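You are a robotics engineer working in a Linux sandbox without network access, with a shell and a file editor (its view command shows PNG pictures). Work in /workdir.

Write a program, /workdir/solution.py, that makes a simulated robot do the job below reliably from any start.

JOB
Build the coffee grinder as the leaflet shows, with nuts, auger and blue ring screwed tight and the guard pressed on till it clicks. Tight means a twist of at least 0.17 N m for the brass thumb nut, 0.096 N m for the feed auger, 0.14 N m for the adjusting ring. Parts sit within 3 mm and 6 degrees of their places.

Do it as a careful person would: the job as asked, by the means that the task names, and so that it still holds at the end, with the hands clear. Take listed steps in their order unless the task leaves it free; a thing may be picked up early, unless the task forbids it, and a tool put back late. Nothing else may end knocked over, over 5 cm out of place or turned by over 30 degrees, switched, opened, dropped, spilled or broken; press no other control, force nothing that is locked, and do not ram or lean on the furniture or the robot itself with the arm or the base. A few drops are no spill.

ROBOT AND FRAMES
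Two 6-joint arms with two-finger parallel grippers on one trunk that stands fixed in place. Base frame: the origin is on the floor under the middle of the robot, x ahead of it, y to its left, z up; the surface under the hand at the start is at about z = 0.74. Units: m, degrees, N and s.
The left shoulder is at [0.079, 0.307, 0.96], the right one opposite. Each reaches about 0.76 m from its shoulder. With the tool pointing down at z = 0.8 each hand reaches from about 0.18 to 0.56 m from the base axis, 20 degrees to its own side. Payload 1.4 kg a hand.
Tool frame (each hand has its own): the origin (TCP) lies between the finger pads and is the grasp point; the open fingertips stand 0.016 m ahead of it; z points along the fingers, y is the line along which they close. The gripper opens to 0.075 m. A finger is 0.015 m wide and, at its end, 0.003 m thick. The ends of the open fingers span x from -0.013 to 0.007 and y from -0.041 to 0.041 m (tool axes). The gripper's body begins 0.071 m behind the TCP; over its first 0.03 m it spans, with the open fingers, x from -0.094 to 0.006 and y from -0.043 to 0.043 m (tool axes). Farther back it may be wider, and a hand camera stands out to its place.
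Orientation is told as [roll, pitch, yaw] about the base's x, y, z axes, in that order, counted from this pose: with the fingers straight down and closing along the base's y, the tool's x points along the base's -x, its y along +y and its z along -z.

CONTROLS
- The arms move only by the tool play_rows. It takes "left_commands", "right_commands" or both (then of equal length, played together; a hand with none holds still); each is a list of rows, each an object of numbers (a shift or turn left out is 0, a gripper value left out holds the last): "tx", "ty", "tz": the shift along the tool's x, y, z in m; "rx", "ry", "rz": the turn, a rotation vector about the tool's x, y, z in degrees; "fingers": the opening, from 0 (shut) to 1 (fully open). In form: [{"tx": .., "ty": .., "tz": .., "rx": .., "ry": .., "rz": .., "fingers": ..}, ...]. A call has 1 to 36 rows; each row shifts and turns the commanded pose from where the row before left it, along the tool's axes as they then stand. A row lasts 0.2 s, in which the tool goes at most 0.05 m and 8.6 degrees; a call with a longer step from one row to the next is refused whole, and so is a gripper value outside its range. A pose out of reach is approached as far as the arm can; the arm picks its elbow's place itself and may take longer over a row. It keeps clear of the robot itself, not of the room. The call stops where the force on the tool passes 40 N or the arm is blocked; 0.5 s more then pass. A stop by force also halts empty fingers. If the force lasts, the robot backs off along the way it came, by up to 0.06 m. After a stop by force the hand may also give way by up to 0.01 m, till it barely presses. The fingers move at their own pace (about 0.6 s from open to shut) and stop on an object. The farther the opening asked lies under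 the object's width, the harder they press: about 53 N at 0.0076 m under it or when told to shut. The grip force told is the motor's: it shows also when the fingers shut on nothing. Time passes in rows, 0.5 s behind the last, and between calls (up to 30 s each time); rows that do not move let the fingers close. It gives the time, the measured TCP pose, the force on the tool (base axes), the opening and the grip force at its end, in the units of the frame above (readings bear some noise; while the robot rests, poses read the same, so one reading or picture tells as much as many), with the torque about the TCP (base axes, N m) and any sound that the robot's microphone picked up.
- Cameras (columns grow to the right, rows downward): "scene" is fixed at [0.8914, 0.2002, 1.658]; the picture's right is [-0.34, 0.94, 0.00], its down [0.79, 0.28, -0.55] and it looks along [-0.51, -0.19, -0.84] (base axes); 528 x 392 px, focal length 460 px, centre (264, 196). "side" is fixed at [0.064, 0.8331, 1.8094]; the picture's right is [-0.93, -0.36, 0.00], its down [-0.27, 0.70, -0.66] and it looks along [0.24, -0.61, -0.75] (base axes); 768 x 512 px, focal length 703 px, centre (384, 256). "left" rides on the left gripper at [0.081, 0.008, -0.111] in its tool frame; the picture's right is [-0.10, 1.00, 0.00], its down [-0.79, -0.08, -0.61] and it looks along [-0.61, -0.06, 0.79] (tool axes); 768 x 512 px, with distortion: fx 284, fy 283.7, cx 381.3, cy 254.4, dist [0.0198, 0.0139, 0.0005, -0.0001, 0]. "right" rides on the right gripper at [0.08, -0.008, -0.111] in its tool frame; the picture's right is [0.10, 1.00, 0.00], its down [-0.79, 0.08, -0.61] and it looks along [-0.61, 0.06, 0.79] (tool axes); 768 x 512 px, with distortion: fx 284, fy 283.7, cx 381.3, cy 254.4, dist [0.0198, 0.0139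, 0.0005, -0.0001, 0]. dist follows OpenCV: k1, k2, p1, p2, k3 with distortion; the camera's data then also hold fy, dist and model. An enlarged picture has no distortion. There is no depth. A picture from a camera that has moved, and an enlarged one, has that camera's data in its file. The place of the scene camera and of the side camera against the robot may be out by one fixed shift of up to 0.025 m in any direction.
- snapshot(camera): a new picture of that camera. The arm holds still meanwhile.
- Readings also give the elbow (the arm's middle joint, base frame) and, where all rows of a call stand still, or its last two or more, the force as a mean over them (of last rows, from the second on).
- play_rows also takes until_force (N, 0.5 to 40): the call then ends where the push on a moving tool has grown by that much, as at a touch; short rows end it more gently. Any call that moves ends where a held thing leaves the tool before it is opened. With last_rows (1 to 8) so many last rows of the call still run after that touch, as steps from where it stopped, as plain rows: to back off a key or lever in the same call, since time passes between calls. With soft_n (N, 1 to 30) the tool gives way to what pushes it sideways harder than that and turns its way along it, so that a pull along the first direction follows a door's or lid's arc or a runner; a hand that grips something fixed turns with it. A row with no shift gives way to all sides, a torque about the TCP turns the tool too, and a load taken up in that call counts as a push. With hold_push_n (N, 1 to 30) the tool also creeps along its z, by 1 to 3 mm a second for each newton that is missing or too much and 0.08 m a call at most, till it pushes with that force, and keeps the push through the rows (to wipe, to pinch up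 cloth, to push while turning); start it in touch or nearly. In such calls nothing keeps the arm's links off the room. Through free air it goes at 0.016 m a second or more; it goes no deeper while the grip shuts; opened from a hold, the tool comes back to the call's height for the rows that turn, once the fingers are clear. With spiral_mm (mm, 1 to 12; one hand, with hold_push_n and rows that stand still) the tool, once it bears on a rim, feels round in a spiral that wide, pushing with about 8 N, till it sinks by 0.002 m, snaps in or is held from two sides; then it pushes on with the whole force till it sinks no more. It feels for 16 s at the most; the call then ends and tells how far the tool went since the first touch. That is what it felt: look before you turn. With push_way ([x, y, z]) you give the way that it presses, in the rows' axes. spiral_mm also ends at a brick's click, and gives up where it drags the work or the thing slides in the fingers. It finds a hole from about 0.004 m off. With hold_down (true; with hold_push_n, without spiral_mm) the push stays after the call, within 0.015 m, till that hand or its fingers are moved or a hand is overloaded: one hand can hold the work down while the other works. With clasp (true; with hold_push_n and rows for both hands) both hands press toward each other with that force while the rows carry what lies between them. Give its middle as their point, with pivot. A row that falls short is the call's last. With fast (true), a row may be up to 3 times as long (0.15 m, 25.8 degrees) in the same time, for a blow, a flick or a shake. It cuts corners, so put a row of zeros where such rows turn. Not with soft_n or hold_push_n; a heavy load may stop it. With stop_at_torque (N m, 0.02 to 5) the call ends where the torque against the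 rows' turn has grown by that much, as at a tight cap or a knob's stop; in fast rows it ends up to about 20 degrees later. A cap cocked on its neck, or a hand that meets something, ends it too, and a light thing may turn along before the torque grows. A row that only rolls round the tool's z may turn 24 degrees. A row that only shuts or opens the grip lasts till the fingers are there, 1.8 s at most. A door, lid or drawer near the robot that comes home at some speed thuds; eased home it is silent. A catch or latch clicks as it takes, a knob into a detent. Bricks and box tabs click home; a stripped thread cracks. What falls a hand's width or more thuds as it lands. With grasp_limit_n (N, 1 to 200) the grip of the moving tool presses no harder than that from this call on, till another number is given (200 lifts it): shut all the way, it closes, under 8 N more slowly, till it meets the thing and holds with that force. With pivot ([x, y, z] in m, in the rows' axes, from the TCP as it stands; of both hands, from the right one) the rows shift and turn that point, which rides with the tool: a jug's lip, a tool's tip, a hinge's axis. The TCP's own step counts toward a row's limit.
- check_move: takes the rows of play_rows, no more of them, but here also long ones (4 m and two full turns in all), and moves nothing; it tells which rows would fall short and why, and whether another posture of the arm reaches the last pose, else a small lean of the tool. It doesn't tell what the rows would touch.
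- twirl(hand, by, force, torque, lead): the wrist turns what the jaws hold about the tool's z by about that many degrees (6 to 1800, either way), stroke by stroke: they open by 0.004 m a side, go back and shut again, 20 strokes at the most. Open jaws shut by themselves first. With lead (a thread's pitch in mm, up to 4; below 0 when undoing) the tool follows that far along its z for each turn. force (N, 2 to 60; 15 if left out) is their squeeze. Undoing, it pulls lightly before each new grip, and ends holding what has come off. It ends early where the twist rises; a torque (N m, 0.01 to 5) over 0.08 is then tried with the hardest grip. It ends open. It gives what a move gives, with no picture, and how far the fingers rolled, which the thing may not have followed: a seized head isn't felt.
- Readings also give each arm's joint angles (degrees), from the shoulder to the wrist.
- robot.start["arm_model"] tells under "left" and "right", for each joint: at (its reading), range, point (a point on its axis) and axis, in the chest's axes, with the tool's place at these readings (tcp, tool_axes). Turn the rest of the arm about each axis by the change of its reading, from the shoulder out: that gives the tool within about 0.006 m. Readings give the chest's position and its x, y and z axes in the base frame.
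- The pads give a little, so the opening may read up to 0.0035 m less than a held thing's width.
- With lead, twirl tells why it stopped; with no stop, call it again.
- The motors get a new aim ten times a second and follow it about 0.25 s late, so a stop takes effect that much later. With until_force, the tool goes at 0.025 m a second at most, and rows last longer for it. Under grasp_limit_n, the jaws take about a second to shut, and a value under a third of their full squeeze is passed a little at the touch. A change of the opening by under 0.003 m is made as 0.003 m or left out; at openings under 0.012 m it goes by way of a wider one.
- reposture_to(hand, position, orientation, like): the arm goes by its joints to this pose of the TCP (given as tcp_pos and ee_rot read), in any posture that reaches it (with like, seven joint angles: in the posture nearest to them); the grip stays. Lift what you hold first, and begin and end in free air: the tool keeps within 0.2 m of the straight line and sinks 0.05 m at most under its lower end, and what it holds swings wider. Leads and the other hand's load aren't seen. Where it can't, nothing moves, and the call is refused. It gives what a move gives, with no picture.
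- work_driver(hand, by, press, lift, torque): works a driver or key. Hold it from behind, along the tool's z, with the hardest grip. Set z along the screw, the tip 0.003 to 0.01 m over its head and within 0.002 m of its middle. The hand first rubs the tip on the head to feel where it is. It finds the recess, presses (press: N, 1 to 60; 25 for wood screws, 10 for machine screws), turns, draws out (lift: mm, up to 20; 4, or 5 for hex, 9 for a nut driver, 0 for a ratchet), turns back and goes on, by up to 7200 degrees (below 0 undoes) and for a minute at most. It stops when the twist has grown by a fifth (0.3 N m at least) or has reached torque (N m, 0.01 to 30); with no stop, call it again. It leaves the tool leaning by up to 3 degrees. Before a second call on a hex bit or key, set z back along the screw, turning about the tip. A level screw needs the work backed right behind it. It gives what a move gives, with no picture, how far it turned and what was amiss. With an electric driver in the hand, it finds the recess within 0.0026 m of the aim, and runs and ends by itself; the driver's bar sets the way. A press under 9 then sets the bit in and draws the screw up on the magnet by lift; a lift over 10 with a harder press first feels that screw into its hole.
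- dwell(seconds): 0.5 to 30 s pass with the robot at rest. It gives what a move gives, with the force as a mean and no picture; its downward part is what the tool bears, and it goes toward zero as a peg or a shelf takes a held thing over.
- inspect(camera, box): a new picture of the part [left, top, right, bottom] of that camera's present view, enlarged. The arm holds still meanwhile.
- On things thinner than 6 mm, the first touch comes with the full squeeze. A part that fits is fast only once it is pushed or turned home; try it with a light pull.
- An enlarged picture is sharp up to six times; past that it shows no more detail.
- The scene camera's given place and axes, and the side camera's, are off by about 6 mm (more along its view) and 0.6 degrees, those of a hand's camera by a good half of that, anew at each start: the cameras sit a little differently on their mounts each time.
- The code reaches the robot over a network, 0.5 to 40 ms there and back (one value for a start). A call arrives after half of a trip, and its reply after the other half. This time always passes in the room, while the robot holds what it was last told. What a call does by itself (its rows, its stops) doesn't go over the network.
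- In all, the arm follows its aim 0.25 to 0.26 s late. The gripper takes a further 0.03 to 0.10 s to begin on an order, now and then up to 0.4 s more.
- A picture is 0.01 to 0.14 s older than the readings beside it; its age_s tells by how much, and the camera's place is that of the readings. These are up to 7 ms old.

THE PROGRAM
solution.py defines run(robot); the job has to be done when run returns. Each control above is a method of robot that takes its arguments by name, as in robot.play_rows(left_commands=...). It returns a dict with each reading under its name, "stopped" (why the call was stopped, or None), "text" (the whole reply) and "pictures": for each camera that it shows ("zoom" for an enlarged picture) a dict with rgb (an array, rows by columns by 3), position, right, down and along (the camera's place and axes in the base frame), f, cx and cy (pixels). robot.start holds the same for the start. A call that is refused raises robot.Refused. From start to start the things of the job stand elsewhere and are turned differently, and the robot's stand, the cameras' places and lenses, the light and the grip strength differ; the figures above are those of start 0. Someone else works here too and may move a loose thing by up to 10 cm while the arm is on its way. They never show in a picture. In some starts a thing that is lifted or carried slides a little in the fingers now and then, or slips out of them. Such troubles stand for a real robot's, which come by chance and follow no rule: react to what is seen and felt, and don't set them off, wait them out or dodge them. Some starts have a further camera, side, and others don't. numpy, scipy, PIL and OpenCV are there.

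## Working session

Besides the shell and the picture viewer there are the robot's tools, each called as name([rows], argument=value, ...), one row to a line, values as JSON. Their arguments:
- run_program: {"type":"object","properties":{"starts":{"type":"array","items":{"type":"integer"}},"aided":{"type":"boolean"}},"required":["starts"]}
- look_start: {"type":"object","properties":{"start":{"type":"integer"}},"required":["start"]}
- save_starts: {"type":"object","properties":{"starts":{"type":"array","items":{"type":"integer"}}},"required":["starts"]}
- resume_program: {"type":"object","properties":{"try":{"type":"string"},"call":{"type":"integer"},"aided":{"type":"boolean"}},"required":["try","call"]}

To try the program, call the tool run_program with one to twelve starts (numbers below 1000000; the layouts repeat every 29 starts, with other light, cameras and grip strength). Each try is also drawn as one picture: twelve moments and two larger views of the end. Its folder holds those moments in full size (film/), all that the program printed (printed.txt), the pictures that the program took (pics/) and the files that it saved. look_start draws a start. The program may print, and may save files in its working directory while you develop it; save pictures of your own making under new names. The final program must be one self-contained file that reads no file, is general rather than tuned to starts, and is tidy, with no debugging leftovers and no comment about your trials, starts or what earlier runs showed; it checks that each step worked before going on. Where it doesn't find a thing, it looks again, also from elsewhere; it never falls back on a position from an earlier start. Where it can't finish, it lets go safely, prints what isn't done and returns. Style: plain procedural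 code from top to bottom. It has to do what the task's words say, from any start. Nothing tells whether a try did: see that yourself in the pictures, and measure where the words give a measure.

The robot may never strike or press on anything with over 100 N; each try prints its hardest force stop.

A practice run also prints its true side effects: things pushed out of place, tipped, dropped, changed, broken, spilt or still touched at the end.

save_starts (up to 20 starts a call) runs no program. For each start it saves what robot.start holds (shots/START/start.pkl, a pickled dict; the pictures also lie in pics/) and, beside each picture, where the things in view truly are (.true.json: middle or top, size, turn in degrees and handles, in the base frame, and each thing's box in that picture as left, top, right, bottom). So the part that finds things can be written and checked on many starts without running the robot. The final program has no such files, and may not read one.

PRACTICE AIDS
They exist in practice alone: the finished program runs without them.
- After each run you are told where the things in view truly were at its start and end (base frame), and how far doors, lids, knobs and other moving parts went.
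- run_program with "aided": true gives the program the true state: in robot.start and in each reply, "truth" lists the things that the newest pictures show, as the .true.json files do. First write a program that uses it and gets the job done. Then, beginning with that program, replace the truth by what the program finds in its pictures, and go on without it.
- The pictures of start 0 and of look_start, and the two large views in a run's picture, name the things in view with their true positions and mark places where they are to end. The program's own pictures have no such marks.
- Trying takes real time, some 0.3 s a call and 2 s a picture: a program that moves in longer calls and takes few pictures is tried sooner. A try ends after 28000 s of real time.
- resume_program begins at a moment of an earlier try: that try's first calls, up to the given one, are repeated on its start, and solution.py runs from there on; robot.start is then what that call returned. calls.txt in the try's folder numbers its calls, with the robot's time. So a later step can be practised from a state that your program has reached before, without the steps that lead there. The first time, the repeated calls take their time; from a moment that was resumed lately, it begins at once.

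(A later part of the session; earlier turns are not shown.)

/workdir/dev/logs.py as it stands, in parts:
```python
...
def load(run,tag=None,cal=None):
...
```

```bash
cd /workdir; cat src/30_cam.py src/32_solid.py src/34_fit.py
```

```text
# ---------------------------------------------------------------- pictures

def make_view(arm, picture):
    track_joints(arm, told_camera(picture) @ inverse(arm.told_mount), arm.joints, 0.015 * DEG)
    hand = hand_pose(arm)
    return Record(arm=arm, rgb=picture["rgb"], f=picture["f"], fy=picture.get("fy", picture["f"]),
                  cx=picture["cx"], cy=picture["cy"], dist=np.array(picture.get("dist", np.zeros(5)), float),
                  joints=arm.joints - arm.play, hand=hand, pose=hand @ arm.mount)


def camera_rays(view, pixels):
    lens = np.array([[view.f, 0, view.cx], [0, view.fy, view.cy], [0, 0, 1]])
    flat = cv2.undistortPoints(np.array(pixels, float).reshape(-1, 1, 2), lens, view.dist)[:, 0]
    return np.hstack([flat, np.ones((len(flat), 1))])


def pixels_of(view, points):
    local = (np.asarray(points) - view.pose[:3, 3]) @ view.pose[:3, :3]
    depth = np.maximum(local[..., 2], 1e-3)
    x, y = local[..., 0] / depth, local[..., 1] / depth
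    if view.dist.any():
        k1, k2, p1, p2 = view.dist[:4]
        r = np.minimum(x * x + y * y, 4.0)
        gain = 1 + r * (k1 + r * k2)
        x, y = x * gain + 2 * p1 * x * y + p2 * (r + 2 * x * x), y * gain + p1 * (r + 2 * y * y) + 2 * p2 * x * y
    return np.stack([view.cx + view.f * x, view.cy + view.fy * y], -1)


def look(arm):
    return make_view(arm, job.robot.snapshot(camera=arm.name)["pictures"][arm.name])


def look_at(arm, points, border=12):
    """An enlarged picture that holds the given points."""
    pixels = pixels_of(Record(**{**vars(arm.lens), "pose": hand_pose(arm) @ arm.mount}), points)
    low, high = pixels.min(0) - border, pixels.max(0) + border
    half = np.array([1.5, 1.0]) * np.clip(np.max((high - low) / [3.0, 2.0]), 43, 255)
    middle = np.clip((low + high) / 2, half, [768, 512] - half)
    box = np.rint(np.concatenate([middle - half, middle + half])).astype(int).tolist()
    return make_view(arm, job.robot.inspect(camera=arm.name, box=box)["pictures"]["zoom"])



# ---------------------------------------------------------------- solids and their edges (sizes in mm)

def tube(radius, bore, low, high, top=None, at=(0, 0, 0), spin=0, lying=False, edges="tbis"):
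    """edges names those worth looking for: top, bottom, inner top, under side of the bore, sides."""
    axes = turn(UP * spin * DEG) @ turn([0, 90 * DEG * lying, 0])
    return Record(pose=frame(axes, turn(UP * spin * DEG) @ at * MM), round=True, radius=radius * MM,
                  top=(top or radius) * MM, bore=bore * MM, low=low * MM, high=high * MM, edges=edges)


def block(x, y, z, spin=0, edges="tbs"):
    box = np.array([x, y, z], float) * MM
    return Record(pose=frame(turn(UP * spin * DEG)) @ frame(None, box.mean(1)), round=False,
                  half=(box[:, 1] - box[:, 0]) / 2, edges=edges)


def wire(a, b):
    a, b = np.array(a) * MM, np.array(b) * MM
    return Record(pose=frame(turn(swing(UP, b - a)), a), round=True, radius=1e-6, top=1e-6, bore=0, low=0,
                  high=norm(b - a), edges="s")


def placed(solids, pose):
    return [Record(**{**vars(solid), "pose": pose @ solid.pose}) for solid in solids]


def clearance(solids, points):
    """About how far the points lie outside the solids."""
    gap = np.full(np.shape(points)[:-1], np.inf)
    for solid in solids:
        x, y, z = np.moveaxis((points - solid.pose[:3, 3]) @ solid.pose[:3, :3], -1, 0)
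        if solid.round:
            out = np.hypot(x, y)
            share = np.clip((z - solid.low) / (solid.high - solid.low), 0, 1)
            own = np.maximum(out - solid.radius - share * (solid.top - solid.radius),
                             np.maximum(solid.low - z, z - solid.high))
            if solid.bore:
                own = np.maximum(own, solid.bore - out)
        else:
            own = np.maximum(np.maximum(np.abs(x) - solid.half[0], np.abs(y) - solid.half[1]),
                             np.abs(z) - solid.half[2])
        gap = np.minimum(gap, own)
    return gap


def stretch(a, b, spacing):
    a, b = np.array(a, float), np.array(b, float)
    count = max(1, round(norm(b - a) / spacing))
    return np.stack([a + (np.arange(count)[:, None] + 0.5) / count * (b - a), np.tile(unit(b - a), (count, 1))], 1)


def circle(radius, height, spacing):
    angles = np.linspace(0, 2 * np.pi, max(8, round(2 * np.pi * radius / spacing)), endpoint=False)
    cos, sin, zero = np.cos(angles), np.sin(angles), 0 * angles
    return np.array([[radius * cos, radius * sin, zero + height], [-sin, cos, zero]]).transpose(2, 0, 1)


def solid_edges(solid, eye, spacing):
    found = []
    if solid.round:
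        for key, radius, height in (("t", solid.top, solid.high), ("b", solid.radius, solid.low),
                                    ("i", solid.bore, solid.high), ("u", solid.bore, solid.low)):
            if key in solid.edges and radius:
                found.append(circle(radius, height, spacing))
        seen = solid.radius + (solid.top - solid.radius) * (eye[2] - solid.low) / (solid.high - solid.low)
        if "s" in solid.edges and abs(seen) < np.hypot(eye[0], eye[1]):
            for side in (-1, 1):
                way = level(heading(eye) + side * np.arccos(seen / np.hypot(eye[0], eye[1])))
                found.append(stretch(way * solid.radius + UP * solid.low, way * solid.top + UP * solid.high, spacing))
    else:
        corners = np.array([[1, 1, 1], [-1, 1, 1], [-1, -1, 1], [1, -1, 1]]) * solid.half
        for a, b in zip(corners, np.roll(corners, 1, 0)):
            under = [1, 1, -1]
            for key, ends in (("t", (a, b)), ("b", (a * under, b * under)), ("s", (a, a * under))):
                if key in solid.edges:
                    found.append(stretch(*ends, spacing))
    return np.concatenate(found + [np.zeros((0, 2, 3))])


def outline(solids, eye, spacing, cover=()):
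    """Points and directions of the edges that can be seen from eye."""
    found = []
    for solid in solids:
        edges = solid_edges(solid, (eye - solid.pose[:3, 3]) @ solid.pose[:3, :3], spacing) @ solid.pose[:3, :3].T
        edges[:, 0] += solid.pose[:3, 3]
        found.append(edges)
    edges = np.concatenate(found)
    reach = 0.1 if cover else min(0.1, norm(np.ptp(edges[:, 0], axis=0)))
    steps = np.cumsum(np.linspace(0.6, 4.5, 40)) * MM
    rays = edges[:, :1] + unit(eye - edges[:, :1]) * steps[steps < reach, None]
    edges = edges[clearance([*solids, *cover], rays).min(1) > -0.2 * MM]
    return edges[:, 0], edges[:, 1]


# ---------------------------------------------------------------- fitting solids to pictures

def finger_points(opening, side):
    """Corners of one finger in tool axes."""
    corners = np.array([(6, 0, 16), (6, 2, 16), (-6, 0, 16), (-6, 2, 16), (6.5, 7, -12), (-32, 0, -12),
                        (7, 0, -12), (7, 29, -60), (-85, 3, -55), (-85, 29, -55), (7, 3, -60)]) * MM
    return (corners + [0, opening / 2, 0]) * [1, side, 1]


def patch(view, centre, radius, grain):
    """The part of a picture round centre, at grain metres a pixel, with the slopes of its colours."""
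    local = (centre - view.pose[:3, 3]) @ view.pose[:3, :3]
    if local[2] < 0.45 * norm(local):
        return None
    scale, middle = norm(local) / view.f / grain, pixels_of(view, centre)
    half = view.f * radius * norm(local) / local[2] ** 2 + 10 / scale
    low, high = np.int32(np.maximum(middle - half, 0)), np.int32(np.minimum(middle + half, view.rgb.shape[1::-1]))
    if np.any((high - low) * scale < 16):
        return None
    rgb = cv2.resize(view.rgb[low[1]:high[1], low[0]:high[0]], None, fx=scale, fy=scale,
                     interpolation=cv2.INTER_AREA if scale < 1 else cv2.INTER_CUBIC)
    tone = cv2.GaussianBlur(np.log(np.maximum(rgb, 0) + np.float32(25)), (0, 0), 0.8)
    part = Record(pose=view.pose, dist=view.dist, f=view.f * scale, fy=view.fy * scale, tone=tone,
                  cx=(view.cx - low[0] + 0.5) * scale - 0.5, cy=(view.cy - low[1] + 0.5) * scale - 0.5,
                  gx=cv2.Sobel(tone, -1, 1, 0, scale=0.125), gy=cv2.Sobel(tone, -1, 0, 1, scale=0.125),
                  free=np.zeros(rgb.shape[:2], np.uint8))
    part.free[2:-2, 2:-2] = 1
    for points in view.hidden:
        cv2.fillConvexPoly(part.free, cv2.convexHull(np.int32(pixels_of(part, points))), 0)
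    part.free = cv2.erode(part.free, np.ones((5, 5), np.uint8))
    return part


def sample(image, pixels):
    return cv2.remap(image, pixels.astype(np.float32), None, cv2.INTER_LINEAR)


def edge_strength(gx, gy, nx, ny):
    across, along = ((gx * nx + gy * ny) ** 2).sum(-1), ((gy * nx - gx * ny) ** 2).sum(-1)
    return np.maximum(np.sqrt(across) - 0.6 * np.sqrt(along), 0)


def projected_edges(part, points, ways):
    pixels = pixels_of(part, points)
    normals = unit(pixels_of(part, points + ways * 0.1 * MM) - pixels)[:, ::-1] * [1, -1]
    return pixels, normals


def nearest_edges(part, pixels, normals, window):
    """For each pixel: how far along its normal the likeliest edge lies, and how clear that is."""
    steps = np.arange(-np.ceil(2 * window) - 1, np.ceil(2 * window) + 2)
    line = pixels[:, None] + steps[:, None] * normals[:, None]
    nx, ny = normals.T[:, :, None, None].astype(np.float32)
    strength = edge_strength(sample(part.gx, line), sample(part.gy, line), nx, ny)
    before, here, after = strength[:, :-2], strength[:, 1:-1], strength[:, 2:]
    offset = steps[1:-1] + 0.5 * (after - before) / np.maximum(2 * here - before - after, 1e-6)
    clear = (here > before) * (here >= after) * here ** 2 / (here ** 2 + 0.02 ** 2)
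    best = np.arange(len(line)), np.argmax(clear * here ** 0.25 * np.exp(-0.5 * (offset / window) ** 2), 1)
    return np.where(clear[best] > 0, offset[best], 0), clear[best]


def fit_level(solids, pose, parts, grain, spread, cover=(), windows=(3, 2.2, 1.6, 1.2, 1)):
    """Moves the solids onto the edges in the patches. Each patch may be off by a small shift of its own."""
    start, size = pose, 6 + 2 * len(parts)
    lines = [outline(solids, carried(inverse(pose), part.pose[:3, 3]), 4 * grain, cover) for part in parts]
    shifts = np.array([part.shift for part in parts])
    prior = np.concatenate([spread, np.full(size - 6, 0.35 * MM)]) ** -2.0
    for window in windows:
        state = np.concatenate([-pose_error(start, pose), shifts.ravel()])
        normal, pull, scores = np.diag(prior), -prior * state, []
        for k, (part, (points, ways)) in enumerate(zip(parts, lines)):
            levers = points @ pose[:3, :3].T
            points = levers + pose[:3, 3] + part.pose[:3, :2] @ shifts[k]
            pixels, normals = projected_edges(part, points, ways @ pose[:3, :3].T)
            seen = sample(part.free, pixels[None])[0] > 0 if len(pixels) else []
            if not np.any(seen):
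                continue
            offset, clear = nearest_edges(part, pixels[seen], normals[seen], window)
            local = (points[seen] - part.pose[:3, 3]) @ part.pose[:3, :3]
            slope = np.column_stack([normals[seen], -(normals[seen] * local[:, :2]).sum(1) / local[:, 2]])
            slope *= part.f / local[:, 2:]
            way = slope @ part.pose[:3, :3].T
            rows = np.zeros((len(way), size))
            rows[:, :3], rows[:, 3:6], rows[:, 6 + 2 * k:8 + 2 * k] = way, cross(levers[seen], way), slope[:, :2]
            weight = clear / (1 + (offset / window) ** 2) ** 2 / (2 * window) ** 2
            normal += rows.T * weight @ rows
            pull += rows.T @ (weight * offset)
            scores.append(clear * np.exp(-0.5 * offset ** 2))
        step = np.linalg.solve(normal, pull)
        pose, shifts = shifted(turned(pose, step[3:6], pose[:3, 3]), step[:3]), shifts + step[6:].reshape(-1, 2)
    scores = np.concatenate(scores + [np.zeros(4)])
    return Record(pose=pose, score=scores.mean(), count=len(scores), shifts=shifts)


def fit(solids, pose, views, radius, grains, spread=(10 * MM,) * 3 + (20 * DEG,) * 3, cover=()):
    found, shifts = Record(pose=pose, score=0.0, count=0), {}
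    for grain in grains:
        parts = {k: patch(view, found.pose[:3, 3], radius, grain * MM) for k, view in enumerate(views)}
        parts = {k: part for k, part in parts.items() if part}
        for k, part in parts.items():
            part.shift = shifts.get(k, np.zeros(2))
        if parts:
            found = fit_level(solids, found.pose, list(parts.values()), grain * MM, spread, cover)
            shifts = found.shifts = dict(zip(parts, found.shifts))
    return found
```

```bash
cd /workdir; cat src/40_calib.py dev/devkit.py dev/build.py dev/logs.py
```

```text
# ---------------------------------------------------------------- finding the arms' true geometry

def hand_mask(view):
    """The part of a whole picture that the open gripper covers."""
    outline = [(305, 195), (330, 205), (330, 330), (435, 330), (435, 205), (460, 195), (625, 345),
               (560, 512), (205, 512), (140, 345)]
    return cv2.fillPoly(np.zeros(view.rgb.shape[:2], np.uint8), [np.array(outline)], 255)


def finger_outline(opening):
    ends = np.array([[(6, 2.93, 14), (6, 6.81, -8)], [(6, 8.71, -15), (6, 17.08, -35)],
                     [(-8, 0, 13.5), (-32, 1, -12)], [(4, 0.2, 16), (-4, 0.2, 16)],
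                     [(5.2, 0.2, 15.6), (5.2, 1.6, 15.6)]]) + [0, opening / MM / 2, -0.5]
    return [wire(*pair * [1, side, 1]) for pair in ends for side in (-1, 1)]


def seat_camera(arm, views):
    """The fingers alone stay sharp in the mean of the pictures; they tell where the camera sits."""
    mean = np.mean([view.rgb for view in views], 0, dtype=np.float32)
    view = Record(**{**vars(arm.lens), "rgb": mean, "pose": arm.told_mount, "hidden": []})
    spread = (6 * MM,) * 3 + (0.02 * DEG,) * 3
    found = fit(finger_outline(0.075), np.eye(4), [view], 0.09, (3, 1.5, 0.8, 0.5, 0.4), spread)
    arm.seat = shifted(arm.told_mount, -found.pose[:3, 3] - arm.told_mount[:3, :2] @ found.shifts[0])
    return found.score


def features(view):
    grey = cv2.createCLAHE(1.5, (4, 3)).apply(cv2.cvtColor(view.rgb, cv2.COLOR_RGB2GRAY))
    finder = cv2.SIFT_create(1300, contrastThreshold=0.025, enable_precise_upscale=True)
    keys, traits = finder.detectAndCompute(grey, 255 - hand_mask(view))
    return unit(camera_rays(view, [key.pt for key in keys])), np.sqrt(traits / traits.sum(1, keepdims=True))


def matched_rays(views):
    """For pairs of pictures, the rays (in camera axes) of the details that both show."""
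    found = [features(view) for view in views]
    pairs = []
    for i, (rays_i, traits_i) in enumerate(found):
        for j, (rays_j, traits_j) in enumerate(found[:i]):
            alike = traits_i @ traits_j.T
            best, rows = alike.argmax(1), np.arange(len(alike))
            first = alike[rows, best]
            mutual = alike.argmax(0)[best] == rows
            alike[rows, best] = 0
            good = mutual & (1 - first < 0.6 * (1 - alike.max(1)))
            if good.sum() >= 8:
                pairs.append((i, j, rays_i[good], rays_j[best[good]]))
    return pairs


def calibrate(arms, views):
    """Finds the joints' zero errors and the cameras' tilts that make the pictures agree."""
    for arm in arms:
        seat_camera(arm, [view for view in views if view.arm is arm])
    pairs = matched_rays(views)
    spread = np.concatenate([[2, 1.5, 1.5, 4, 4, 4, 0.3, 0.3, 0.3]] * 2 + [np.full(6 * len(views), 0.05)]) * DEG
    state = np.zeros(len(spread))
    bent = [view.joints + sag(view.arm, view.joints) for view in views]
    for slack in (30, 30, 20, 12, 8, 5, 3, 2, 1.5, 1, 0.7, 0.7, 0.5, 0.5, 0.5):
        slopes, columns = [], []
        for k, arm in enumerate(arms):
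            arm.offset, arm.mount = state[9 * k:9 * k + 6], frame(turn(state[9 * k + 6:9 * k + 9])) @ arm.seat
        for k, view in enumerate(views):
            own = np.arange(6) + 18 + 6 * k
            view.hand, points, axes = chain(view.arm, bent[k] + view.arm.offset + state[own])
            view.pose = view.hand @ view.arm.mount
            by_joint = jacobian(view.pose[:3, 3], points, axes)
            by_tilt = jacobian(view.pose[:3, 3], view.hand[:3, 3], view.hand[:3, :3].T)
            slopes.append(np.hstack([by_joint, by_tilt, by_joint]))
            columns.append(np.concatenate([np.arange(9) + 9 * (view.arm is arms[1]), own]))
        normal, pull, agree = np.diag(spread ** -2.0), -state / spread ** 2, 0
        for i, j, rays_i, rays_j in pairs:
            a, b = rays_i @ views[i].pose[:3, :3].T, rays_j @ views[j].pose[:3, :3].T
            gap = views[j].pose[:3, 3] - views[i].pose[:3, 3]
            across, side_a, side_b = cross(a, b), cross(b, gap), cross(gap, a)
            scale = views[i].f / np.sqrt((side_a ** 2).sum(1) + (side_b ** 2).sum(1))
            error = across @ gap * scale
            ahead = ((side_a * across).sum(1) < 0) & ((side_b * across).sum(1) > 0)
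            weight = ahead / (1 + (error / slack) ** 2) ** 2 / slack ** 2 * min(1.0, 60 / len(error))
            slope = np.hstack([np.hstack([-across, cross(a, side_a)]) @ slopes[i],
                               np.hstack([across, cross(b, side_b)]) @ slopes[j]]) * scale[:, None]
            both = np.concatenate([columns[i], columns[j]])
            np.add.at(normal, (both[:, None], both), slope.T * weight @ slope)
            np.add.at(pull, both, -slope.T @ (weight * error))
            agree += np.sum(ahead & (np.abs(error) < 1))
        state = state + np.linalg.solve(normal, pull)
    return agree

import pickle, time, sys, os, glob, json
np.set_printoptions(precision=2,suppress=True,linewidth=170)
def start_number(robot=None):
    return int(os.getcwd().split('start')[-1].split('_')[0])
def truth_of(s):
    seen={}
    for f in glob.glob(f'/workdir/shots/{s%29}/pics/*.true.json'):
        for t in json.load(open(f))['things']: seen[(t['name'],tuple(t['centre']))]=t
    return list(seen.values())
LOG=[]
def keep(view,tag,**kw):
    d={k:v for k,v in vars(view).items() if k not in('arm','slopes','lab')}
    d['rgb']=cv2.imencode('.png',view.rgb)[1]; d.update(tag=tag,name=view.arm.name,opening=view.arm.opening,**kw)
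    LOG.append(d); return view
def dump():
    pickle.dump(dict(log=LOG,arms=[{k:v for k,v in vars(a).items() if k!='lens'} for a in job.arms]),open('log.pkl','wb'))
def begin(robot):
    job.robot=robot; job.arms=[make_arm(h,robot.start) for h in ('right','left')]
    take_readings(robot.start)
    for a in job.arms:
        a.lens=make_view(a,robot.start['pictures'][a.name])
def old_cal(run):
    for d in pickle.load(open(f'/workdir/runs/{run}/log.pkl','rb'))['arms']:
        a=job.arms[d['name']=='left'];a.offset=d['offset'];a.mount=d['mount']
def go(arm,pose,fingers=None):
    q=posture_for(arm,pose)
    if q is None: print('unreachable',pose[:3,3]); return False
    if not sweep(arm,q,fingers): print('!!',job.reply['stopped'],[l for l in job.reply['text'].split('\n') if 'reach' in l])
    return True
SURVEY=[(0.32,0.44,0.93,10,-5,0),(0.45,0.48,0.92,75,10,0),(0.47,0.42,0.93,-20,15,14),(0.47,0.32,0.93,85,0,-10),(0.56,0.30,0.92,5,28,-10),(0.52,0.13,0.92,25,25,5),(0.45,0.20,0.93,-90,0,0),(0.42,0.04,0.92,-45,10,15),(0.38,0.08,0.93,50,0,0),(0.29,0.18,0.91,15,-18,-10)]
def survey(cal=True):
    views=[keep(a.lens,'cal') for a in job.arms]
    for a in job.arms:
        go(a,tool_pose([0.25,a.side*0.42,0.95],0))
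    for a in job.arms:
        for x,y,z,yaw,lean,roll in SURVEY:
            if go(a,tool_pose([x,a.side*y,z],a.side*yaw*DEG,lean*DEG,a.side*roll*DEG)): views.append(keep(look(a),'cal'))
        go(a,tool_pose([0.25,a.side*0.42,0.95],0))
    if cal:
        ag,d=calibrate(job.arms,views)
        for a in job.arms: print('cal',ag,a.offset/DEG,(a.mount-a.told_mount)[:3,3]/MM,turn_vector(a.mount[:3,:3]@a.told_mount[:3,:3].T)/DEG)
    return views
import sys,glob
src=''.join(open(f).read() for f in sorted(glob.glob('/workdir/src/*.py')))
open('/workdir/dev/sol.py','w').write(src)
if len(sys.argv)>1:
    extra=''.join('\n'+open('/workdir/dev/'+a).read() for a in sys.argv[1:] if a!='final')
    open('/workdir/solution.py','w').write(src.rstrip('\n')+'\n'+extra)
import sys,os; sys.path.insert(0,'/workdir/dev')
from sol import *
from vis0 import mosaic,pickle
import vis0
truth=lambda s: vis0.truth(s%29)
np.set_printoptions(precision=2,suppress=True,linewidth=170)
def load(run,tag=None,cal=None):
    D=pickle.load(open(f'/workdir/runs/{run}/log.pkl','rb'))
    arms={a['name']:Record(**a) for a in D['arms']};V=[]
    if cal is None: cal=int(run[:3])<10
    f=f'/workdir/runs/{run}/cal.pkl'
    if cal and not os.path.exists(f):
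        W,A=load(run,'cal',False);A=[A['right'],A['left']]
        for a in A: a.lens=[v for v in W if v.arm is a][0]
        print(run,'agree',calibrate(A,W),*[a.offset/DEG for a in A])
        pickle.dump(({a.name:(a.offset,a.mount) for a in A},[(v.hand,v.pose) for v in W]),open(f,'wb'))
    if cal:
        C,P=pickle.load(open(f,'rb'));P=iter(P)
        for n,a in arms.items(): a.offset,a.mount=C[n]
    for d in D['log']:
        if 'rgb' not in d or (tag and d['tag']!=tag): continue
        v=Record(**d);v.rgb=cv2.imdecode(d['rgb'],1);v.arm=arms[d['name']];V.append(v)
        if cal:
            v.hand=chain(v.arm,v.joints+v.arm.offset+sag(v.arm,v.joints))[0];v.pose=v.hand@v.arm.mount
            if v.tag=='cal': v.hand,v.pose=next(P)
    return V,arms
```

```bash
cd /workdir; cat dev/meas.py dev/vis0.py dev/tri.py dev/t_m.py dev/t_b.py dev/t_o.py dev/x2.py dev/t_lay.py; ls start0 start0/pics shots/0 shots/0/pics
```

```text
from tri import *
def prep(V):
    recal(V)
    for v in V: v.hidden=[carried(v.hand,finger_points(v.opening,s)[i]) for s in (-1,1) for i in (slice(0,7),slice(4,11))]
    return V
def aligned(V,f):
    out=[]
    for k,v in enumerate(V):
        if k in f.shifts: out.append(Record(**{**vars(v),'pose':shifted(v.pose,-v.pose[:3,:2]@f.shifts[k])}))
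    return out
def overlay(v,solids,pose,gamma=0.7,spacing=0.8*MM,cover=(),im=None,col=(255,0,0),r=1):
    if im is None: im=(255*(v.rgb/255.)**gamma).astype(np.uint8)
    p,w=outline(solids,carried(inverse(pose),v.pose[:3,3]),spacing,cover)
    for q in pixels_of(v,carried(pose,p)): cv2.circle(im,tuple(np.int32(np.clip(q,-5000,5000)*16)),16*r,col,-1,cv2.LINE_AA,4)
    return im
def crop(v,im,centre,radius,size=360):
    p=pixels_of(v,centre);h=v.f*radius/norm(centre-v.pose[:3,3]);s=size/2/h
    return cv2.warpAffine(im,np.array([[s,0,size/2-s*p[0]],[0,s,size/2-s*p[1]]]),(size,size),flags=cv2.INTER_AREA)
def lathe(V,pose,rmax,z0,z1,grain=0.15*MM,res=0.1):
    r,z=np.meshgrid(np.arange(0.5,rmax,res)*MM,np.arange(z1,z0,-res)*MM);acc=[]
    for v in V:
        part=patch(v,pose[:3,3],rmax*MM*1.6+(z1-z0)*MM,grain);a=np.zeros(r.shape)
        if part is None: continue
        for t in np.linspace(0,2*np.pi,60,endpoint=False):
            P=carried(pose,np.dstack([r*np.cos(t),r*np.sin(t),z]));p=pixels_of(part,P);n=unit(pixels_of(part,P+pose[:3,:3]@level(t+np.pi/2)*1e-4)-p)[...,::-1]*[1,-1]
            s=edge_strength(sample(part.gx,p),sample(part.gy,p),n[...,:1].astype(np.float32),n[...,1:].astype(np.float32));a+=s*s/(s*s+0.02**2)
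        acc.append(a/60)
    a=np.mean(acc,0)
    from scipy.ndimage import maximum_filter,gaussian_filter
    b=a-gaussian_filter(a,8);pk=(b==maximum_filter(b,9))&(b>0.045)
    L=sorted(zip(b[pk],r[pk]/MM,z[pk]/MM,a[pk]),reverse=True)[:12]
    print('  '.join('r%.1f z%.1f (%.2f)'%(x[1],x[2],x[3]) for x in L))
    im=cv2.applyColorMap(np.uint8(np.clip(a/a.max(),0,1)*255),cv2.COLORMAP_TURBO)[...,::-1].copy()
    for k in range(5,int(rmax),5): im[:,int((k-0.5)/res)]//=2
    for k in range(int(z0)+1,int(z1)+1):
        if k%5==0: im[min(int((z1-k)/res),len(im)-1)]//=(4 if k==0 else 2)
    return im
def rectify(v,pose,z,ext,res=0.2,gamma=0.6):
    x,y=np.meshgrid(np.arange(ext[0],ext[1],res),np.arange(ext[3],ext[2],-res))
    im=sample(v.rgb,pixels_of(v,carried(pose,np.dstack([x,y,x*0+z])*MM)));im=(255*(im/255.)**gamma).astype(np.uint8)
    for k in range(-200,200,10):
        c=(255,0,0) if k==0 else (0,160,255)
        if ext[0]<k<ext[1]: im[::3,int(round((k-ext[0])/res))]=c
        if ext[2]<k<ext[3]: im[int(round((ext[3]-k)/res)),::3]=c
    return im
def brute(solids,V,c,radius,rot=None,span=24,step=6):
    best=None
    parts=[p for p in (patch(v,c,radius+span*MM*1.5,1*MM) for v in V) if p]
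    for p in parts: p.shift=np.zeros(2)
    for dx in range(-span,span+1,step):
        for dy in range(-span,span+1,step):
            f=fit_level(solids,frame(rot,c+np.array([dx,dy,0])*MM),parts,1.5*MM,np.array([10*MM]*3+[2*DEG]*3),windows=(4,3,2,1.5))
            if best is None or f.score>best.score: best=f
    return best
def icp(fn,x,sig,parts,windows=(5,4,3,2,2,1.5,1.5,1,1,1),eps=1e-2):
    """fn(x) -> per part (points, ways) in world; x in mm/deg"""
    x=np.array(x,float);x0=x.copy();sig=np.array(sig,float)
    for w in windows:
        L=fn(x);M=[]
        for p,(P,T) in zip(parts,L):
            px,n=projected_edges(p,P,T);off,c=nearest_edges(p,px,n,w);c=c*(sample(p.free,px[None])[0]>0)
            M.append((px,n,off,c/(1+(off/w)**2)**2/w**2))
        J=[]
        for k in range(len(x)):
            y=x.copy();y[k]+=eps
            J.append(np.concatenate([((pixels_of(p,P)-m[0])*m[1]).sum(1)/eps for p,(P,T),m in zip(parts,fn(y),M)]))
        J=np.array(J).T;off=np.concatenate([m[2] for m in M]);wt=np.concatenate([m[3] for m in M])
        N=J.T*wt@J+np.diag(sig**-2.);x+=np.linalg.solve(N,J.T@(wt*off)-(x-x0)/sig**2)
    return x,np.sqrt(np.diag(np.linalg.inv(N))),np.sqrt((wt*off**2).sum()/wt.sum())
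def seg(a,b,n):
    a,b=np.array(a)*MM,np.array(b)*MM;return a+(np.arange(n)[:,None]+.5)/n*(b-a),np.tile(unit(b-a),(n,1))
import numpy as np, cv2, pickle, json, glob
from scipy.spatial.transform import Rotation as Rot
from scipy.ndimage import map_coordinates
np.set_printoptions(precision=4,suppress=True,linewidth=170)
def camR(pic): return Rot.from_matrix(np.stack([pic['right'],pic['down'],pic['along']],1)).as_matrix()
def pcam(pic,X):
    x=X[...,0]/X[...,2]; y=X[...,1]/X[...,2]
    if 'dist' in pic and pic.get('dist') is not None:
        k1,k2,p1,p2,k3=pic['dist']; r=x*x+y*y; g=1+r*(k1+r*(k2+r*k3))
        x,y=x*g+2*p1*x*y+p2*(r+2*x*x),y*g+p1*(r+2*y*y)+2*p2*x*y
    return np.stack([pic['cx']+pic['f']*x,pic['cy']+pic.get('fy',pic['f'])*y],-1)
def project(pic,P,pose=None):
    c,R=pose if pose is not None else (pic['position'],camR(pic))
    return pcam(pic,(np.asarray(P)-c)@R)
def rays(pic,uv):
    uv=np.asarray(uv,float)
    K=np.array([[pic['f'],0,pic['cx']],[0,pic.get('fy',pic['f']),pic['cy']],[0,0,1]])
    n=cv2.undistortPoints(uv.reshape(-1,1,2),K,np.array(pic.get('dist',np.zeros(5)),float)).reshape(-1,2)
    return np.c_[n,np.ones(len(n))]
def truth(s):
    seen={}
    for f in glob.glob(f'/workdir/shots/{s}/pics/*.true.json'):
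        for t in json.load(open(f))['things']: seen[(t['name'],tuple(t['centre']))]=t
    return list(seen.values())
def Rz(d): return Rot.from_euler('z',d,degrees=True).as_matrix()
def pics(run): return [e for e in pickle.load(open(f'/workdir/runs/{run}/log.pkl','rb'))['log'] if e['kind']=='pic']
def mosaic(ims,n,name,scale=1):
    ims=[i if i.ndim==3 else np.dstack([i]*3) for i in ims]
    h=max(i.shape[0] for i in ims); w=max(i.shape[1] for i in ims)
    ims=[np.pad(i,((0,h-i.shape[0]),(0,w-i.shape[1]),(0,0))) for i in ims]
    while len(ims)%n: ims.append(np.zeros_like(ims[0]))
    m=np.vstack([np.hstack(ims[i:i+n]) for i in range(0,len(ims),n)])
    if scale!=1: m=cv2.resize(m,None,fx=scale,fy=scale,interpolation=cv2.INTER_AREA if scale<1 else cv2.INTER_CUBIC)
    cv2.imwrite('/workdir/pics/'+name+'.png',m[:,:,::-1])
import sys; sys.path.insert(0,'/workdir/dev')
from logs import *
def recal(V):
    pass
    return V
def tri(obs):
    d=np.array([unit(v.pose[:3,:3]@camera_rays(v,q)[0]) for v,q in obs]);C=np.array([v.pose[:3,3] for v,q in obs])
    M=np.eye(3)-d[:,:,None]*d[:,None,:];P=np.linalg.solve(M.sum(0),np.einsum('nij,nj->i',M,C))
    return P,np.linalg.norm(cross(P-C,d),axis=1)/MM
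def mtri(V,pts,n=3,sc=0.7):
    w,h=768*sc,512*sc
    return tri([(V[int(y//h)*n+int(x//w)],np.array([x%w,y%h])/sc) for x,y in pts])
if __name__=='__main__':
    np.set_printoptions(precision=4)
    V,arms=load('008_start23','grinder base');recal(V)
    print([v.name for v in V])
    print('collar',mtri(V,[(299,173),(1304,202),(771,507),(281,910),(1311,934),(776,1243)]))
    print('tip',mtri(V,[(303,240),(846,240),(1306,273),(219,692),(780,655),(289,1040),(779,1331),(1302,1339)]))
    print('studA',mtri(V,[(408,66),(627,441),(364,801),(1141,977),(651,1110)]))
    print('studB',mtri(V,[(222,291),(1450,201),(864,640),(1474,690),(245,1036),(1476,990),(865,1386)]))
    print('corner1',mtri(V,[(94,232),(1492,271),(763,648),(117,998),(790,1432)]))
from meas import *
import time
G={'drive gear':('008_start23',[tube(30,0,0,10),tube(10,4.5,10,19,edges='ti')],19,31),
'felt washer':('008_start26',[tube(15,4.5,0,5)],5,16),
'paddle wheel':('008_start26',[tube(25,0,0,2.5),tube(9,4.5,2.5,8,edges='ti')],8,26),
'cone burr':('008_start26',[tube(16.5,4.5,0,18,top=9.5)],18,18),
'ring burr':('008_start26',[tube(21.5,18.5,0,24)],24,23),
'feed auger':('008_start26',[tube(9.5,0,0,18,edges='bs'),tube(7.5,0,18,22,top=5.5,edges='tb')],22,11),
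'burr carrier':('008_start20',[tube(26,22,0,23)],23,30),
'hopper gasket':('008_start20',[tube(24.5,17,0,10)],10,26),
'adjusting ring':('008_start20',[tube(29.5,24.5,0,16),tube(25,18,9,12,edges='i')],16,32),
'finger guard':('008_start20',[tube(29.5,20,0,7),tube(7.5,0,7,24,edges='ts')],24,31),
'short spring':('008_start13',[tube(5,3.3,0,14)],14,7),
'brass thumb nut':('008_start13',[tube(12.3,3.3,4,15),tube(7.5,3.3,0,4,edges='bsu')],15,14)}
OFF={'008_start23':[-12,0,0],'008_start26':[-6,-12,0],'008_start20':[-9,-5,0],'008_start13':[-11,-3,0]}
ims=[];maps=[];R={}
for name,(run,S,h,r) in G.items():
    V,arms=load(run,name);prep(V);rot=None
    if name=='short spring': V=V[6:]
    if name=='brass thumb nut': V=V[:5];
    c=np.array(V[0].truth['centre'])+np.array(OFF[run])*MM
    if 'guard' in name: c=tri([(V[k],np.array(p)*2) for k,p in ((0,(237,212)),(1,(209,65)),(3,(277,219)))])[0]-UP*0.012
    S=placed(S,frame(None,-UP*h/2*MM));t=time.time()
    if name=='brass thumb nut':
        f=max((brute(S,V,c,r*MM*1.3,turn(UP*a*DEG)@turn([0,np.pi/2,0]),span=0) for a in range(0,360,15)),key=lambda f:f.score)
    elif name=='cone burr':
        f=max((brute(S,V,c,r*MM*1.3,turn(UP*a*DEG)@turn([0,0.4,0]),span=3,step=6) for a in range(0,360,30)),key=lambda f:f.score)
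    else: f=brute(S,V,c,r*MM*1.3,span=0 if 'guard' in name else 6)
    flat=name not in('brass thumb nut','cone burr')
    f=fit(S,f.pose,V,r*MM*1.4,(0.8,0.4,0.2),spread=[10*MM]*3+[(1 if flat else 20)*DEG]*3)
    print(name,'score %.2f'%f.score,'d',(f.pose[:3,3]-c)/MM,'axis',f.pose[:3,2],'shift rms %.2f'%(np.std(list(f.shifts.values()))/MM),'%.1fs'%(time.time()-t))
    A=aligned(V,f);R[name]=(f.pose,f.shifts)
    ims+=[crop(v,overlay(v,S,f.pose),f.pose[:3,3],r*MM*1.3,256) for v in A[1:4:2]]
    m=lathe(A,f.pose@frame(None,-UP*h/2*MM),r+1,-2,h+3);cv2.putText(m,name,(5,15),0,0.5,(255,255,255));maps.append(m)
mosaic(ims,6,'v');mosaic(maps,4,'v1')
from meas import *
np.set_printoptions(precision=4)
V,arms=load('008_start23','grinder base');prep(V)
c=mtri(V,[(299,173),(1304,202),(771,507),(281,910),(1311,934),(776,1243)]);print(c)
print(mtri(V,[(303,240),(846,240),(1306,273),(219,692),(780,655),(289,1040),(779,1331),(1302,1339)]))
a=mtri(V,[(408,66),(627,441),(364,801),(1141,977),(651,1110)])[0];b=mtri(V,[(222,291),(1450,201),(864,640),(1474,690),(245,1036),(1476,990),(865,1386)])[0];print(a,b)
print('can ends',mtri(V,[(1465,48),(1590,850)]),mtri(V,[(1214,117),(1244,850)]))
T=frame(turn(UP*heading(b-a)),np.r_[c[0][:2],0.738])
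S=[block((-95,95),(-70,70),(0,10)),tube(9,0,10,16,edges='t'),tube(4,0,16,77,edges='s'),tube(35.5,32.5,10,26),tube(8,0,10,26,at=(68,0,0)),tube(8,0,10,26,at=(-68,0,0))]
f=fit(S,T,V,0.13,(2,1,0.5),spread=[10*MM]*3+[1*DEG]*3);print(f.score,f.pose,np.array(list(f.shifts.values())).T/MM)
A=aligned(V,f);pickle.dump(f,open('/tmp/bf.pkl','wb'))
mosaic([rectify(A[k],f.pose,z,(-100,100,-75,75),0.27) for k,z in ((0,10),(2,10),(10,26),(2,26))],2,'v')
mosaic([lathe(A,f.pose,38,5,82,0.2*MM,0.15),lathe(A,f.pose@frame(None,[.068,0,0]),12,5,50,0.2*MM,0.1),lathe(A,f.pose@frame(None,[-.068,0,0]),12,5,50,0.2*MM,0.1)],3,'v1')
from tri import *
import time
def calibrated(run):
    V,arms=load(run,'cal');A=[arms['right'],arms['left']]
    t=time.time();ag,d=calibrate(A,V)
    print(run,ag,round(time.time()-t,1),d[:12]/np.array([DEG]*6+[MM]*3+[DEG]*3))
    for a in A: print('  ',a.offset/DEG,(a.mount-a.told_mount)[:3,3]/MM,turn_vector(a.mount[:3,:3]@a.told_mount[:3,:3].T)/DEG)
    return V,A
ims=[]
for s in (31,35,42,45,50,51):
    V,A=calibrated(f'009_start{s}')
    Y,X=np.meshgrid(np.arange(0.62,-0.52,-0.0015),np.arange(0.78,0.24,-0.0015));P=np.dstack([X,Y,X*0+0.752])
    best=np.full(X.shape,9.);im=np.zeros(X.shape+(3,),np.uint8)
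    for v in V[2:]:
        p=pixels_of(v,P).astype(np.float32);ok=cv2.remap(255-hand_mask(v),p[...,0],p[...,1],cv2.INTER_NEAREST)>0
        d=np.linalg.norm(P-v.pose[:3,3],axis=2)/(v.pose[2,3]-0.75);ok&=d<best;best[ok]=d[ok]
        im[ok]=cv2.remap(v.rgb,p[...,0],p[...,1],cv2.INTER_LINEAR)[ok]
    ims.append(im)
mosaic(ims,2,'v')
def show(arm,tag):
    print(tag,'pos',hand_pose(arm)[:3,3]/MM,'cmd-read',(arm.command-arm.told)[:3,3]/MM,'F',arm.force,'open',arm.opening,'grip',arm.grip,job.reply['stopped'])
def aim_camera(arm,point,eye):
    z=unit(point-eye);x=unit(cross(z,-UP));y=cross(z,x)
    C=frame(np.stack([x,y,z],1),eye)
    C=C@frame(turn([-22*DEG,0,0]))
    return C@inverse(arm.mount)
def run(robot):
    s=start_number(robot);begin(robot);print('start',s)
    R,L=job.arms
    if s==23:
        old_cal('008_start23');go(R,tool_pose([0.25,-0.42,0.95],0))
        p=np.array([0.4227,0.002,0.80]);yaw=-20*DEG
        go(L,tool_pose(p+UP*0.07,yaw));go(L,tool_pose(p,yaw));show(L,'at')
        send(L,[L.aim]*5,fingers=0);show(L,'shut');keep(look(L),'drag')
        for dz in (0.01,0.02,0.04,0.06):
            go(L,tool_pose(p+UP*dz,yaw));show(L,'lift%.2f'%dz)
        keep(look(L),'drag')
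        go(L,tool_pose(p+[-0.07,0,0.06],yaw));show(L,'moved');keep(look(L),'drag')
        go(L,tool_pose(p+[-0.07,0,0.0],yaw));show(L,'down')
        send(L,[L.aim]*5,fingers=1);go(L,tool_pose(p+[-0.07,0,0.1],yaw));keep(look(L),'drag')
    elif s==8:
        old_cal('008_start8')
        p=np.array([0.36,-0.05,0.9])
        for yaw,f in ((0,0.6),(50,0.6),(90,0.6),(90,0.0),(135,0.6),(-20,0)):
            go(R,tool_pose(p,yaw*DEG),fingers=f);send(R,[R.aim]*4)
            for eye in ([0.36,0.19,1.0],):
                T=tool_pose([0.36,0.16,0.9],-90*DEG,50*DEG)
                if yaw==0: go(L,tool_pose([0.33,0.25,0.95],-60*DEG,30*DEG));go(L,T)
                h=hand_pose(R)
                keep(look_at(L,carried(h,[[0.02,0.05,0.02],[-0.03,-0.05,0.02],[0.02,-0.05,-0.07],[-0.05,0.05,-0.07]])),'hand',other=h,other_open=R.opening)
                if f: keep(look(L),'handwide',other=h,other_open=R.opening)
            keep(look_at(R,carried(h,[[0.0,0.042,0.02],[0,-0.042,0.02],[0,0,-0.02]])),'own',other=h,other_open=R.opening)
    else:
        survey(False)
    dump()
import sys; sys.path.insert(0,'/workdir/dev')
from vis0 import *
S={'L':np.array([.06,.3]),'R':np.array([.06,-.3])}
for s in range(29):
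    T=truth(s);b=[t for t in T if t['name']=='grinder base'][0];c=np.array(b['centre'][:2])
    d=lambda p:{k:np.linalg.norm(np.array(p[:2])-v) for k,v in S.items()}
    far=max(T,key=lambda t:min(d(t['centre']).values()) if t is not b else 0)
    odd=[f"{t['name'].split()[-1]}{t['tilt']}@{min(d(t['centre']).values()):.2f}" for t in T if t['tilt']>3]
    P=np.array([t['centre'] for t in T])
    print(s,c,int(b['yaw']),'L%.2f R%.2f'%tuple(d(c).values()),'far',far['name'].split()[-1],'%.2f'%min(d(far['centre']).values()),'x%.2f y%.2f..%.2f'%(P[:,0].min(),P[:,1].min(),P[:,1].max()),len(T),' '.join(odd))
shots/0:
pics
start.pkl

shots/0/pics:
000_left.json
000_left.png
000_left.true.json
000_right.json
000_right.png
000_right.true.json
000_scene.json
000_scene.png
000_scene.true.json
000_side.json
000_side.png
000_side.true.json

start0:
pics

start0/pics:
000_left.json
000_left.png
000_right.json
000_right.png
000_scene.json
000_scene.png
000_side.json
000_side.png
```

View /workdir/start0/pics/000_scene.png

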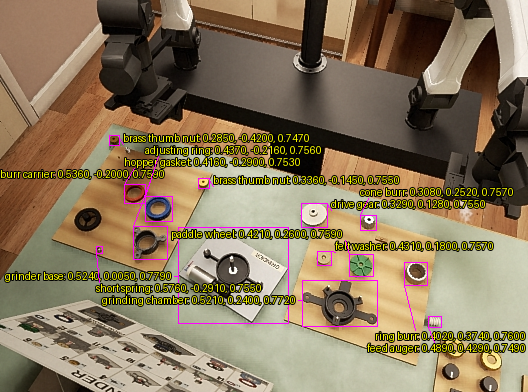

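View /workdir/start0/pics/000_side.png

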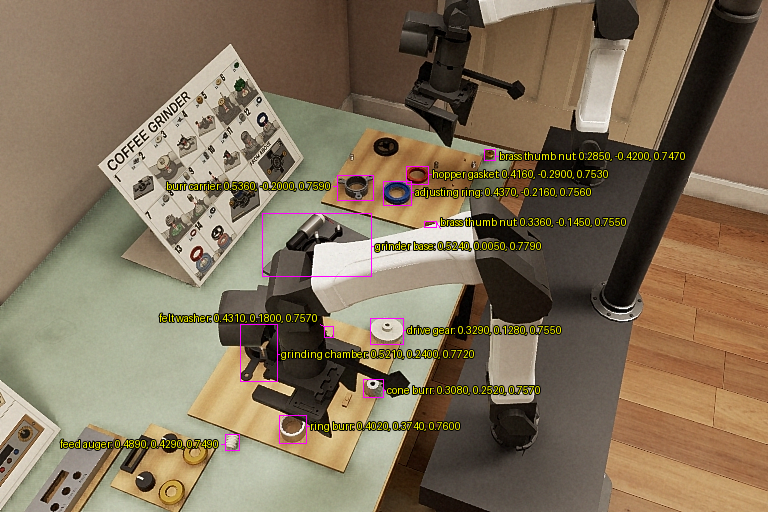

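```bash
cd /workdir; python3 dev/t_lay.py; python3 - <<'E'
import json
print(json.dumps(json.load(open('/workdir/shots/2/pics/000_scene.true.json')))[:1800])
E
```

```text
0 [0.524 0.005] -103 L0.55 R0.56 far spring 0.52 x0.28 y-0.42..0.43 16 gear12@0.32 auger90@0.45
1 [0.568 0.041] 82 L0.57 R0.61 far spring 0.62 x0.41 y-0.33..0.47 16 burr18@0.55 nut7@0.39 auger90@0.38
2 [ 0.605 -0.014] 15 L0.63 R0.62 far spring 0.62 x0.38 y-0.41..0.38 16 gear12@0.42 burr19@0.57 nut46@0.46
3 [ 0.51  -0.004] -134 L0.54 R0.54 far nut 0.57 x0.34 y-0.41..0.40 16 spring90@0.30 spring90@0.31
4 [0.5   0.062] -5 L0.50 R0.57 far carrier 0.55 x0.33 y-0.35..0.44 16 spring90@0.27
5 [0.483 0.006] -101 L0.52 R0.52 far spring 0.56 x0.35 y-0.40..0.41 16 
6 [0.637 0.057] -175 L0.63 R0.68 far carrier 0.60 x0.39 y-0.37..0.47 16 burr18@0.38 nut16@0.33 auger90@0.38
7 [0.51  0.004] -91 L0.54 R0.54 far carrier 0.54 x0.34 y-0.39..0.42 16 nut52@0.28
8 [0.452 0.056] -1 L0.46 R0.53 far carrier 0.50 x0.29 y-0.34..0.45 16 gear14@0.33 auger90@0.24
9 [0.511 0.036] -9 L0.52 R0.56 far spring 0.61 x0.33 y-0.33..0.42 16 burr19@0.46 nut51@0.32
10 [ 0.619 -0.02 ] 173 L0.64 R0.63 far spring 0.62 x0.39 y-0.38..0.32 16 nut48@0.35
11 [0.565 0.043] 24 L0.57 R0.61 far spring 0.57 x0.37 y-0.33..0.47 16 burr20@0.35
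12 [ 0.612 -0.039] -16 L0.65 R0.61 far chamber 0.62 x0.43 y-0.44..0.33 16 gear15@0.42 nut41@0.39
13 [0.464 0.116] 178 L0.44 R0.58 far carrier 0.54 x0.28 y-0.22..0.52 16 gear15@0.29 spring90@0.40 nut90@0.29 nut43@0.37
14 [0.52  0.092] 173 L0.50 R0.60 far spring 0.60 x0.34 y-0.28..0.53 16 burr18@0.29 auger90@0.53
15 [0.556 0.096] -96 L0.54 R0.63 far carrier 0.60 x0.38 y-0.23..0.51 16 burr17@0.38 nut4@0.36
16 [0.528 0.102] -80 L0.51 R0.62 far burr 0.57 x0.33 y-0.30..0.51 16 burr27@0.57 nut17@0.38 nut90@0.34
17 [ 0.545 -0.048] -91 L0.60 R0.55 far spring 0.65 x0.39 y-0.44..0.30 16 nut16@0.33
18 [ 0.603 -0.03 ] -170 L0.64 R0.61 far carrier 0.59 x0.39 y-0.43..0.34 16 nut58@0.35
19 [0.499 0.118] -13 L0.48 R0.61 far carrier 0.56 x0.34 y-0.30..0.52 16 spring90@0.45
20 [0.515 0.063] -18 L0.51 R0.58 far spring 0.52 x0.28 y-0.35..0.46 16 burr18@0.24 nut16@0.51
21 [0.546 0.041] 2 L0.55 R0.59 far carrier 0.60 x0.38 y-0.37..0.43 16 burr20@0.45 nut51@0.33 nut90@0.47 auger90@0.35
22 [0.578 0.044] -6 L0.58 R0.62 far nut 0.67 x0.43 y-0.35..0.47 16 gear15@0.41 burr18@0.38 spring90@0.41
23 [0.434 0.003] -9 L0.48 R0.48 far chamber 0.49 x0.28 y-0.42..0.39 16 
24 [0.519 0.005] 65 L0.55 R0.55 far auger 0.51 x0.28 y-0.37..0.35 16 burr17@0.23
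25 [0.491 0.156] -81 L0.45 R0.63 far spring 0.54 x0.29 y-0.27..0.50 16 
26 [ 0.443 -0.005] -165 L0.49 R0.48 far carrier 0.49 x0.29 y-0.39..0.41 16 burr24@0.26
27 [0.516 0.045] -51 L0.52 R0.57 far nut 0.57 x0.35 y-0.33..0.47 16 gear14@0.30
28 [0.494 0.11 ] -99 L0.47 R0.60 far carrier 0.52 x0.30 y-0.32..0.53 16 nut51@0.36 auger90@0.34
{"time_s": 0.0, "things": [{"name": "grinder base", "centre": [0.605, -0.014, 0.779], "size": [0.19, 0.14, 0.078], "yaw": 15.0, "tilt": 0, "foot_top_z": [0.74, 0.818], "box": [172, 160, 262, 223]}, {"name": "drive gear", "centre": [0.449, 0.129, 0.755], "size": [0.061, 0.061, 0.019], "yaw": 16.0, "tilt": 12, "foot_top_z": [0.738, 0.773], "box": [274, 219, 300, 239]}, {"name": "grinding chamber", "centre": [0.645, 0.256, 0.772], "size": [0.158, 0.099, 0.049], "yaw": 87.0, "tilt": 0, "foot_top_z": [0.748, 0.797], "box": [185, 254, 231, 317]}, {"name": "felt washer", "centre": [0.531, 0.18, 0.757], "size": [0.03, 0.03, 0.005], "yaw": -90.0, "tilt": 0, "foot_top_z": [0.755, 0.76], "box": [249, 242, 262, 254]}, {"name": "paddle wheel", "centre": [0.521, 0.26, 0.759], "size": [0.05, 0.05, 0.008], "yaw": -90.0, "tilt": 0, "foot_top_z": [0.755, 0.763], "box": [253, 267, 276, 289]}, {"name": "cone burr", "centre": [0.6, 0.129, 0.754], "size": [0.034, 0.034, 0.018], "yaw": -61.0, "tilt": 19, "foot_top_z": [0.738, 0.769], "box": [216, 229, 231, 242]}, {"name": "short spring", "centre": [0.393, -0.182, 0.755], "size": [0.01, 0.01, 0.014], "yaw": -140.0, "tilt": 0, "foot_top_z": [0.748, 0.762]}, {"name": "short spring", "centre": [0.675, -0.264, 0.755], "size": [0.01, 0.01, 0.014], "yaw": 67.0, "tilt": 0, "foot_top_z": [0.748, 0.762]}, {"name": "short spring", "centre": [0.424, -0.401, 0.755], "size": [0.01, 0.01, 0.014], "yaw": -128.0, "tilt": 0, "foot_top_z":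 [0.748, 0.762]}, {"name": "burr carrier", "centre": [0.589, -0.183, 0.759], "size": [0.08, 0.072, 0.023], "yaw": 85.0, "tilt": 0, "foot_top_z": [0.748, 0.771], "box": [203, 127, 230, 149]}, {"name": "ring burr", "centre": [0.54, 0.377, 0.76], "size": [0.043, 0.043, 0.024], "yaw": 35.0, "tilt": 0, "foot_top_z": [0.748, 0.772],
```

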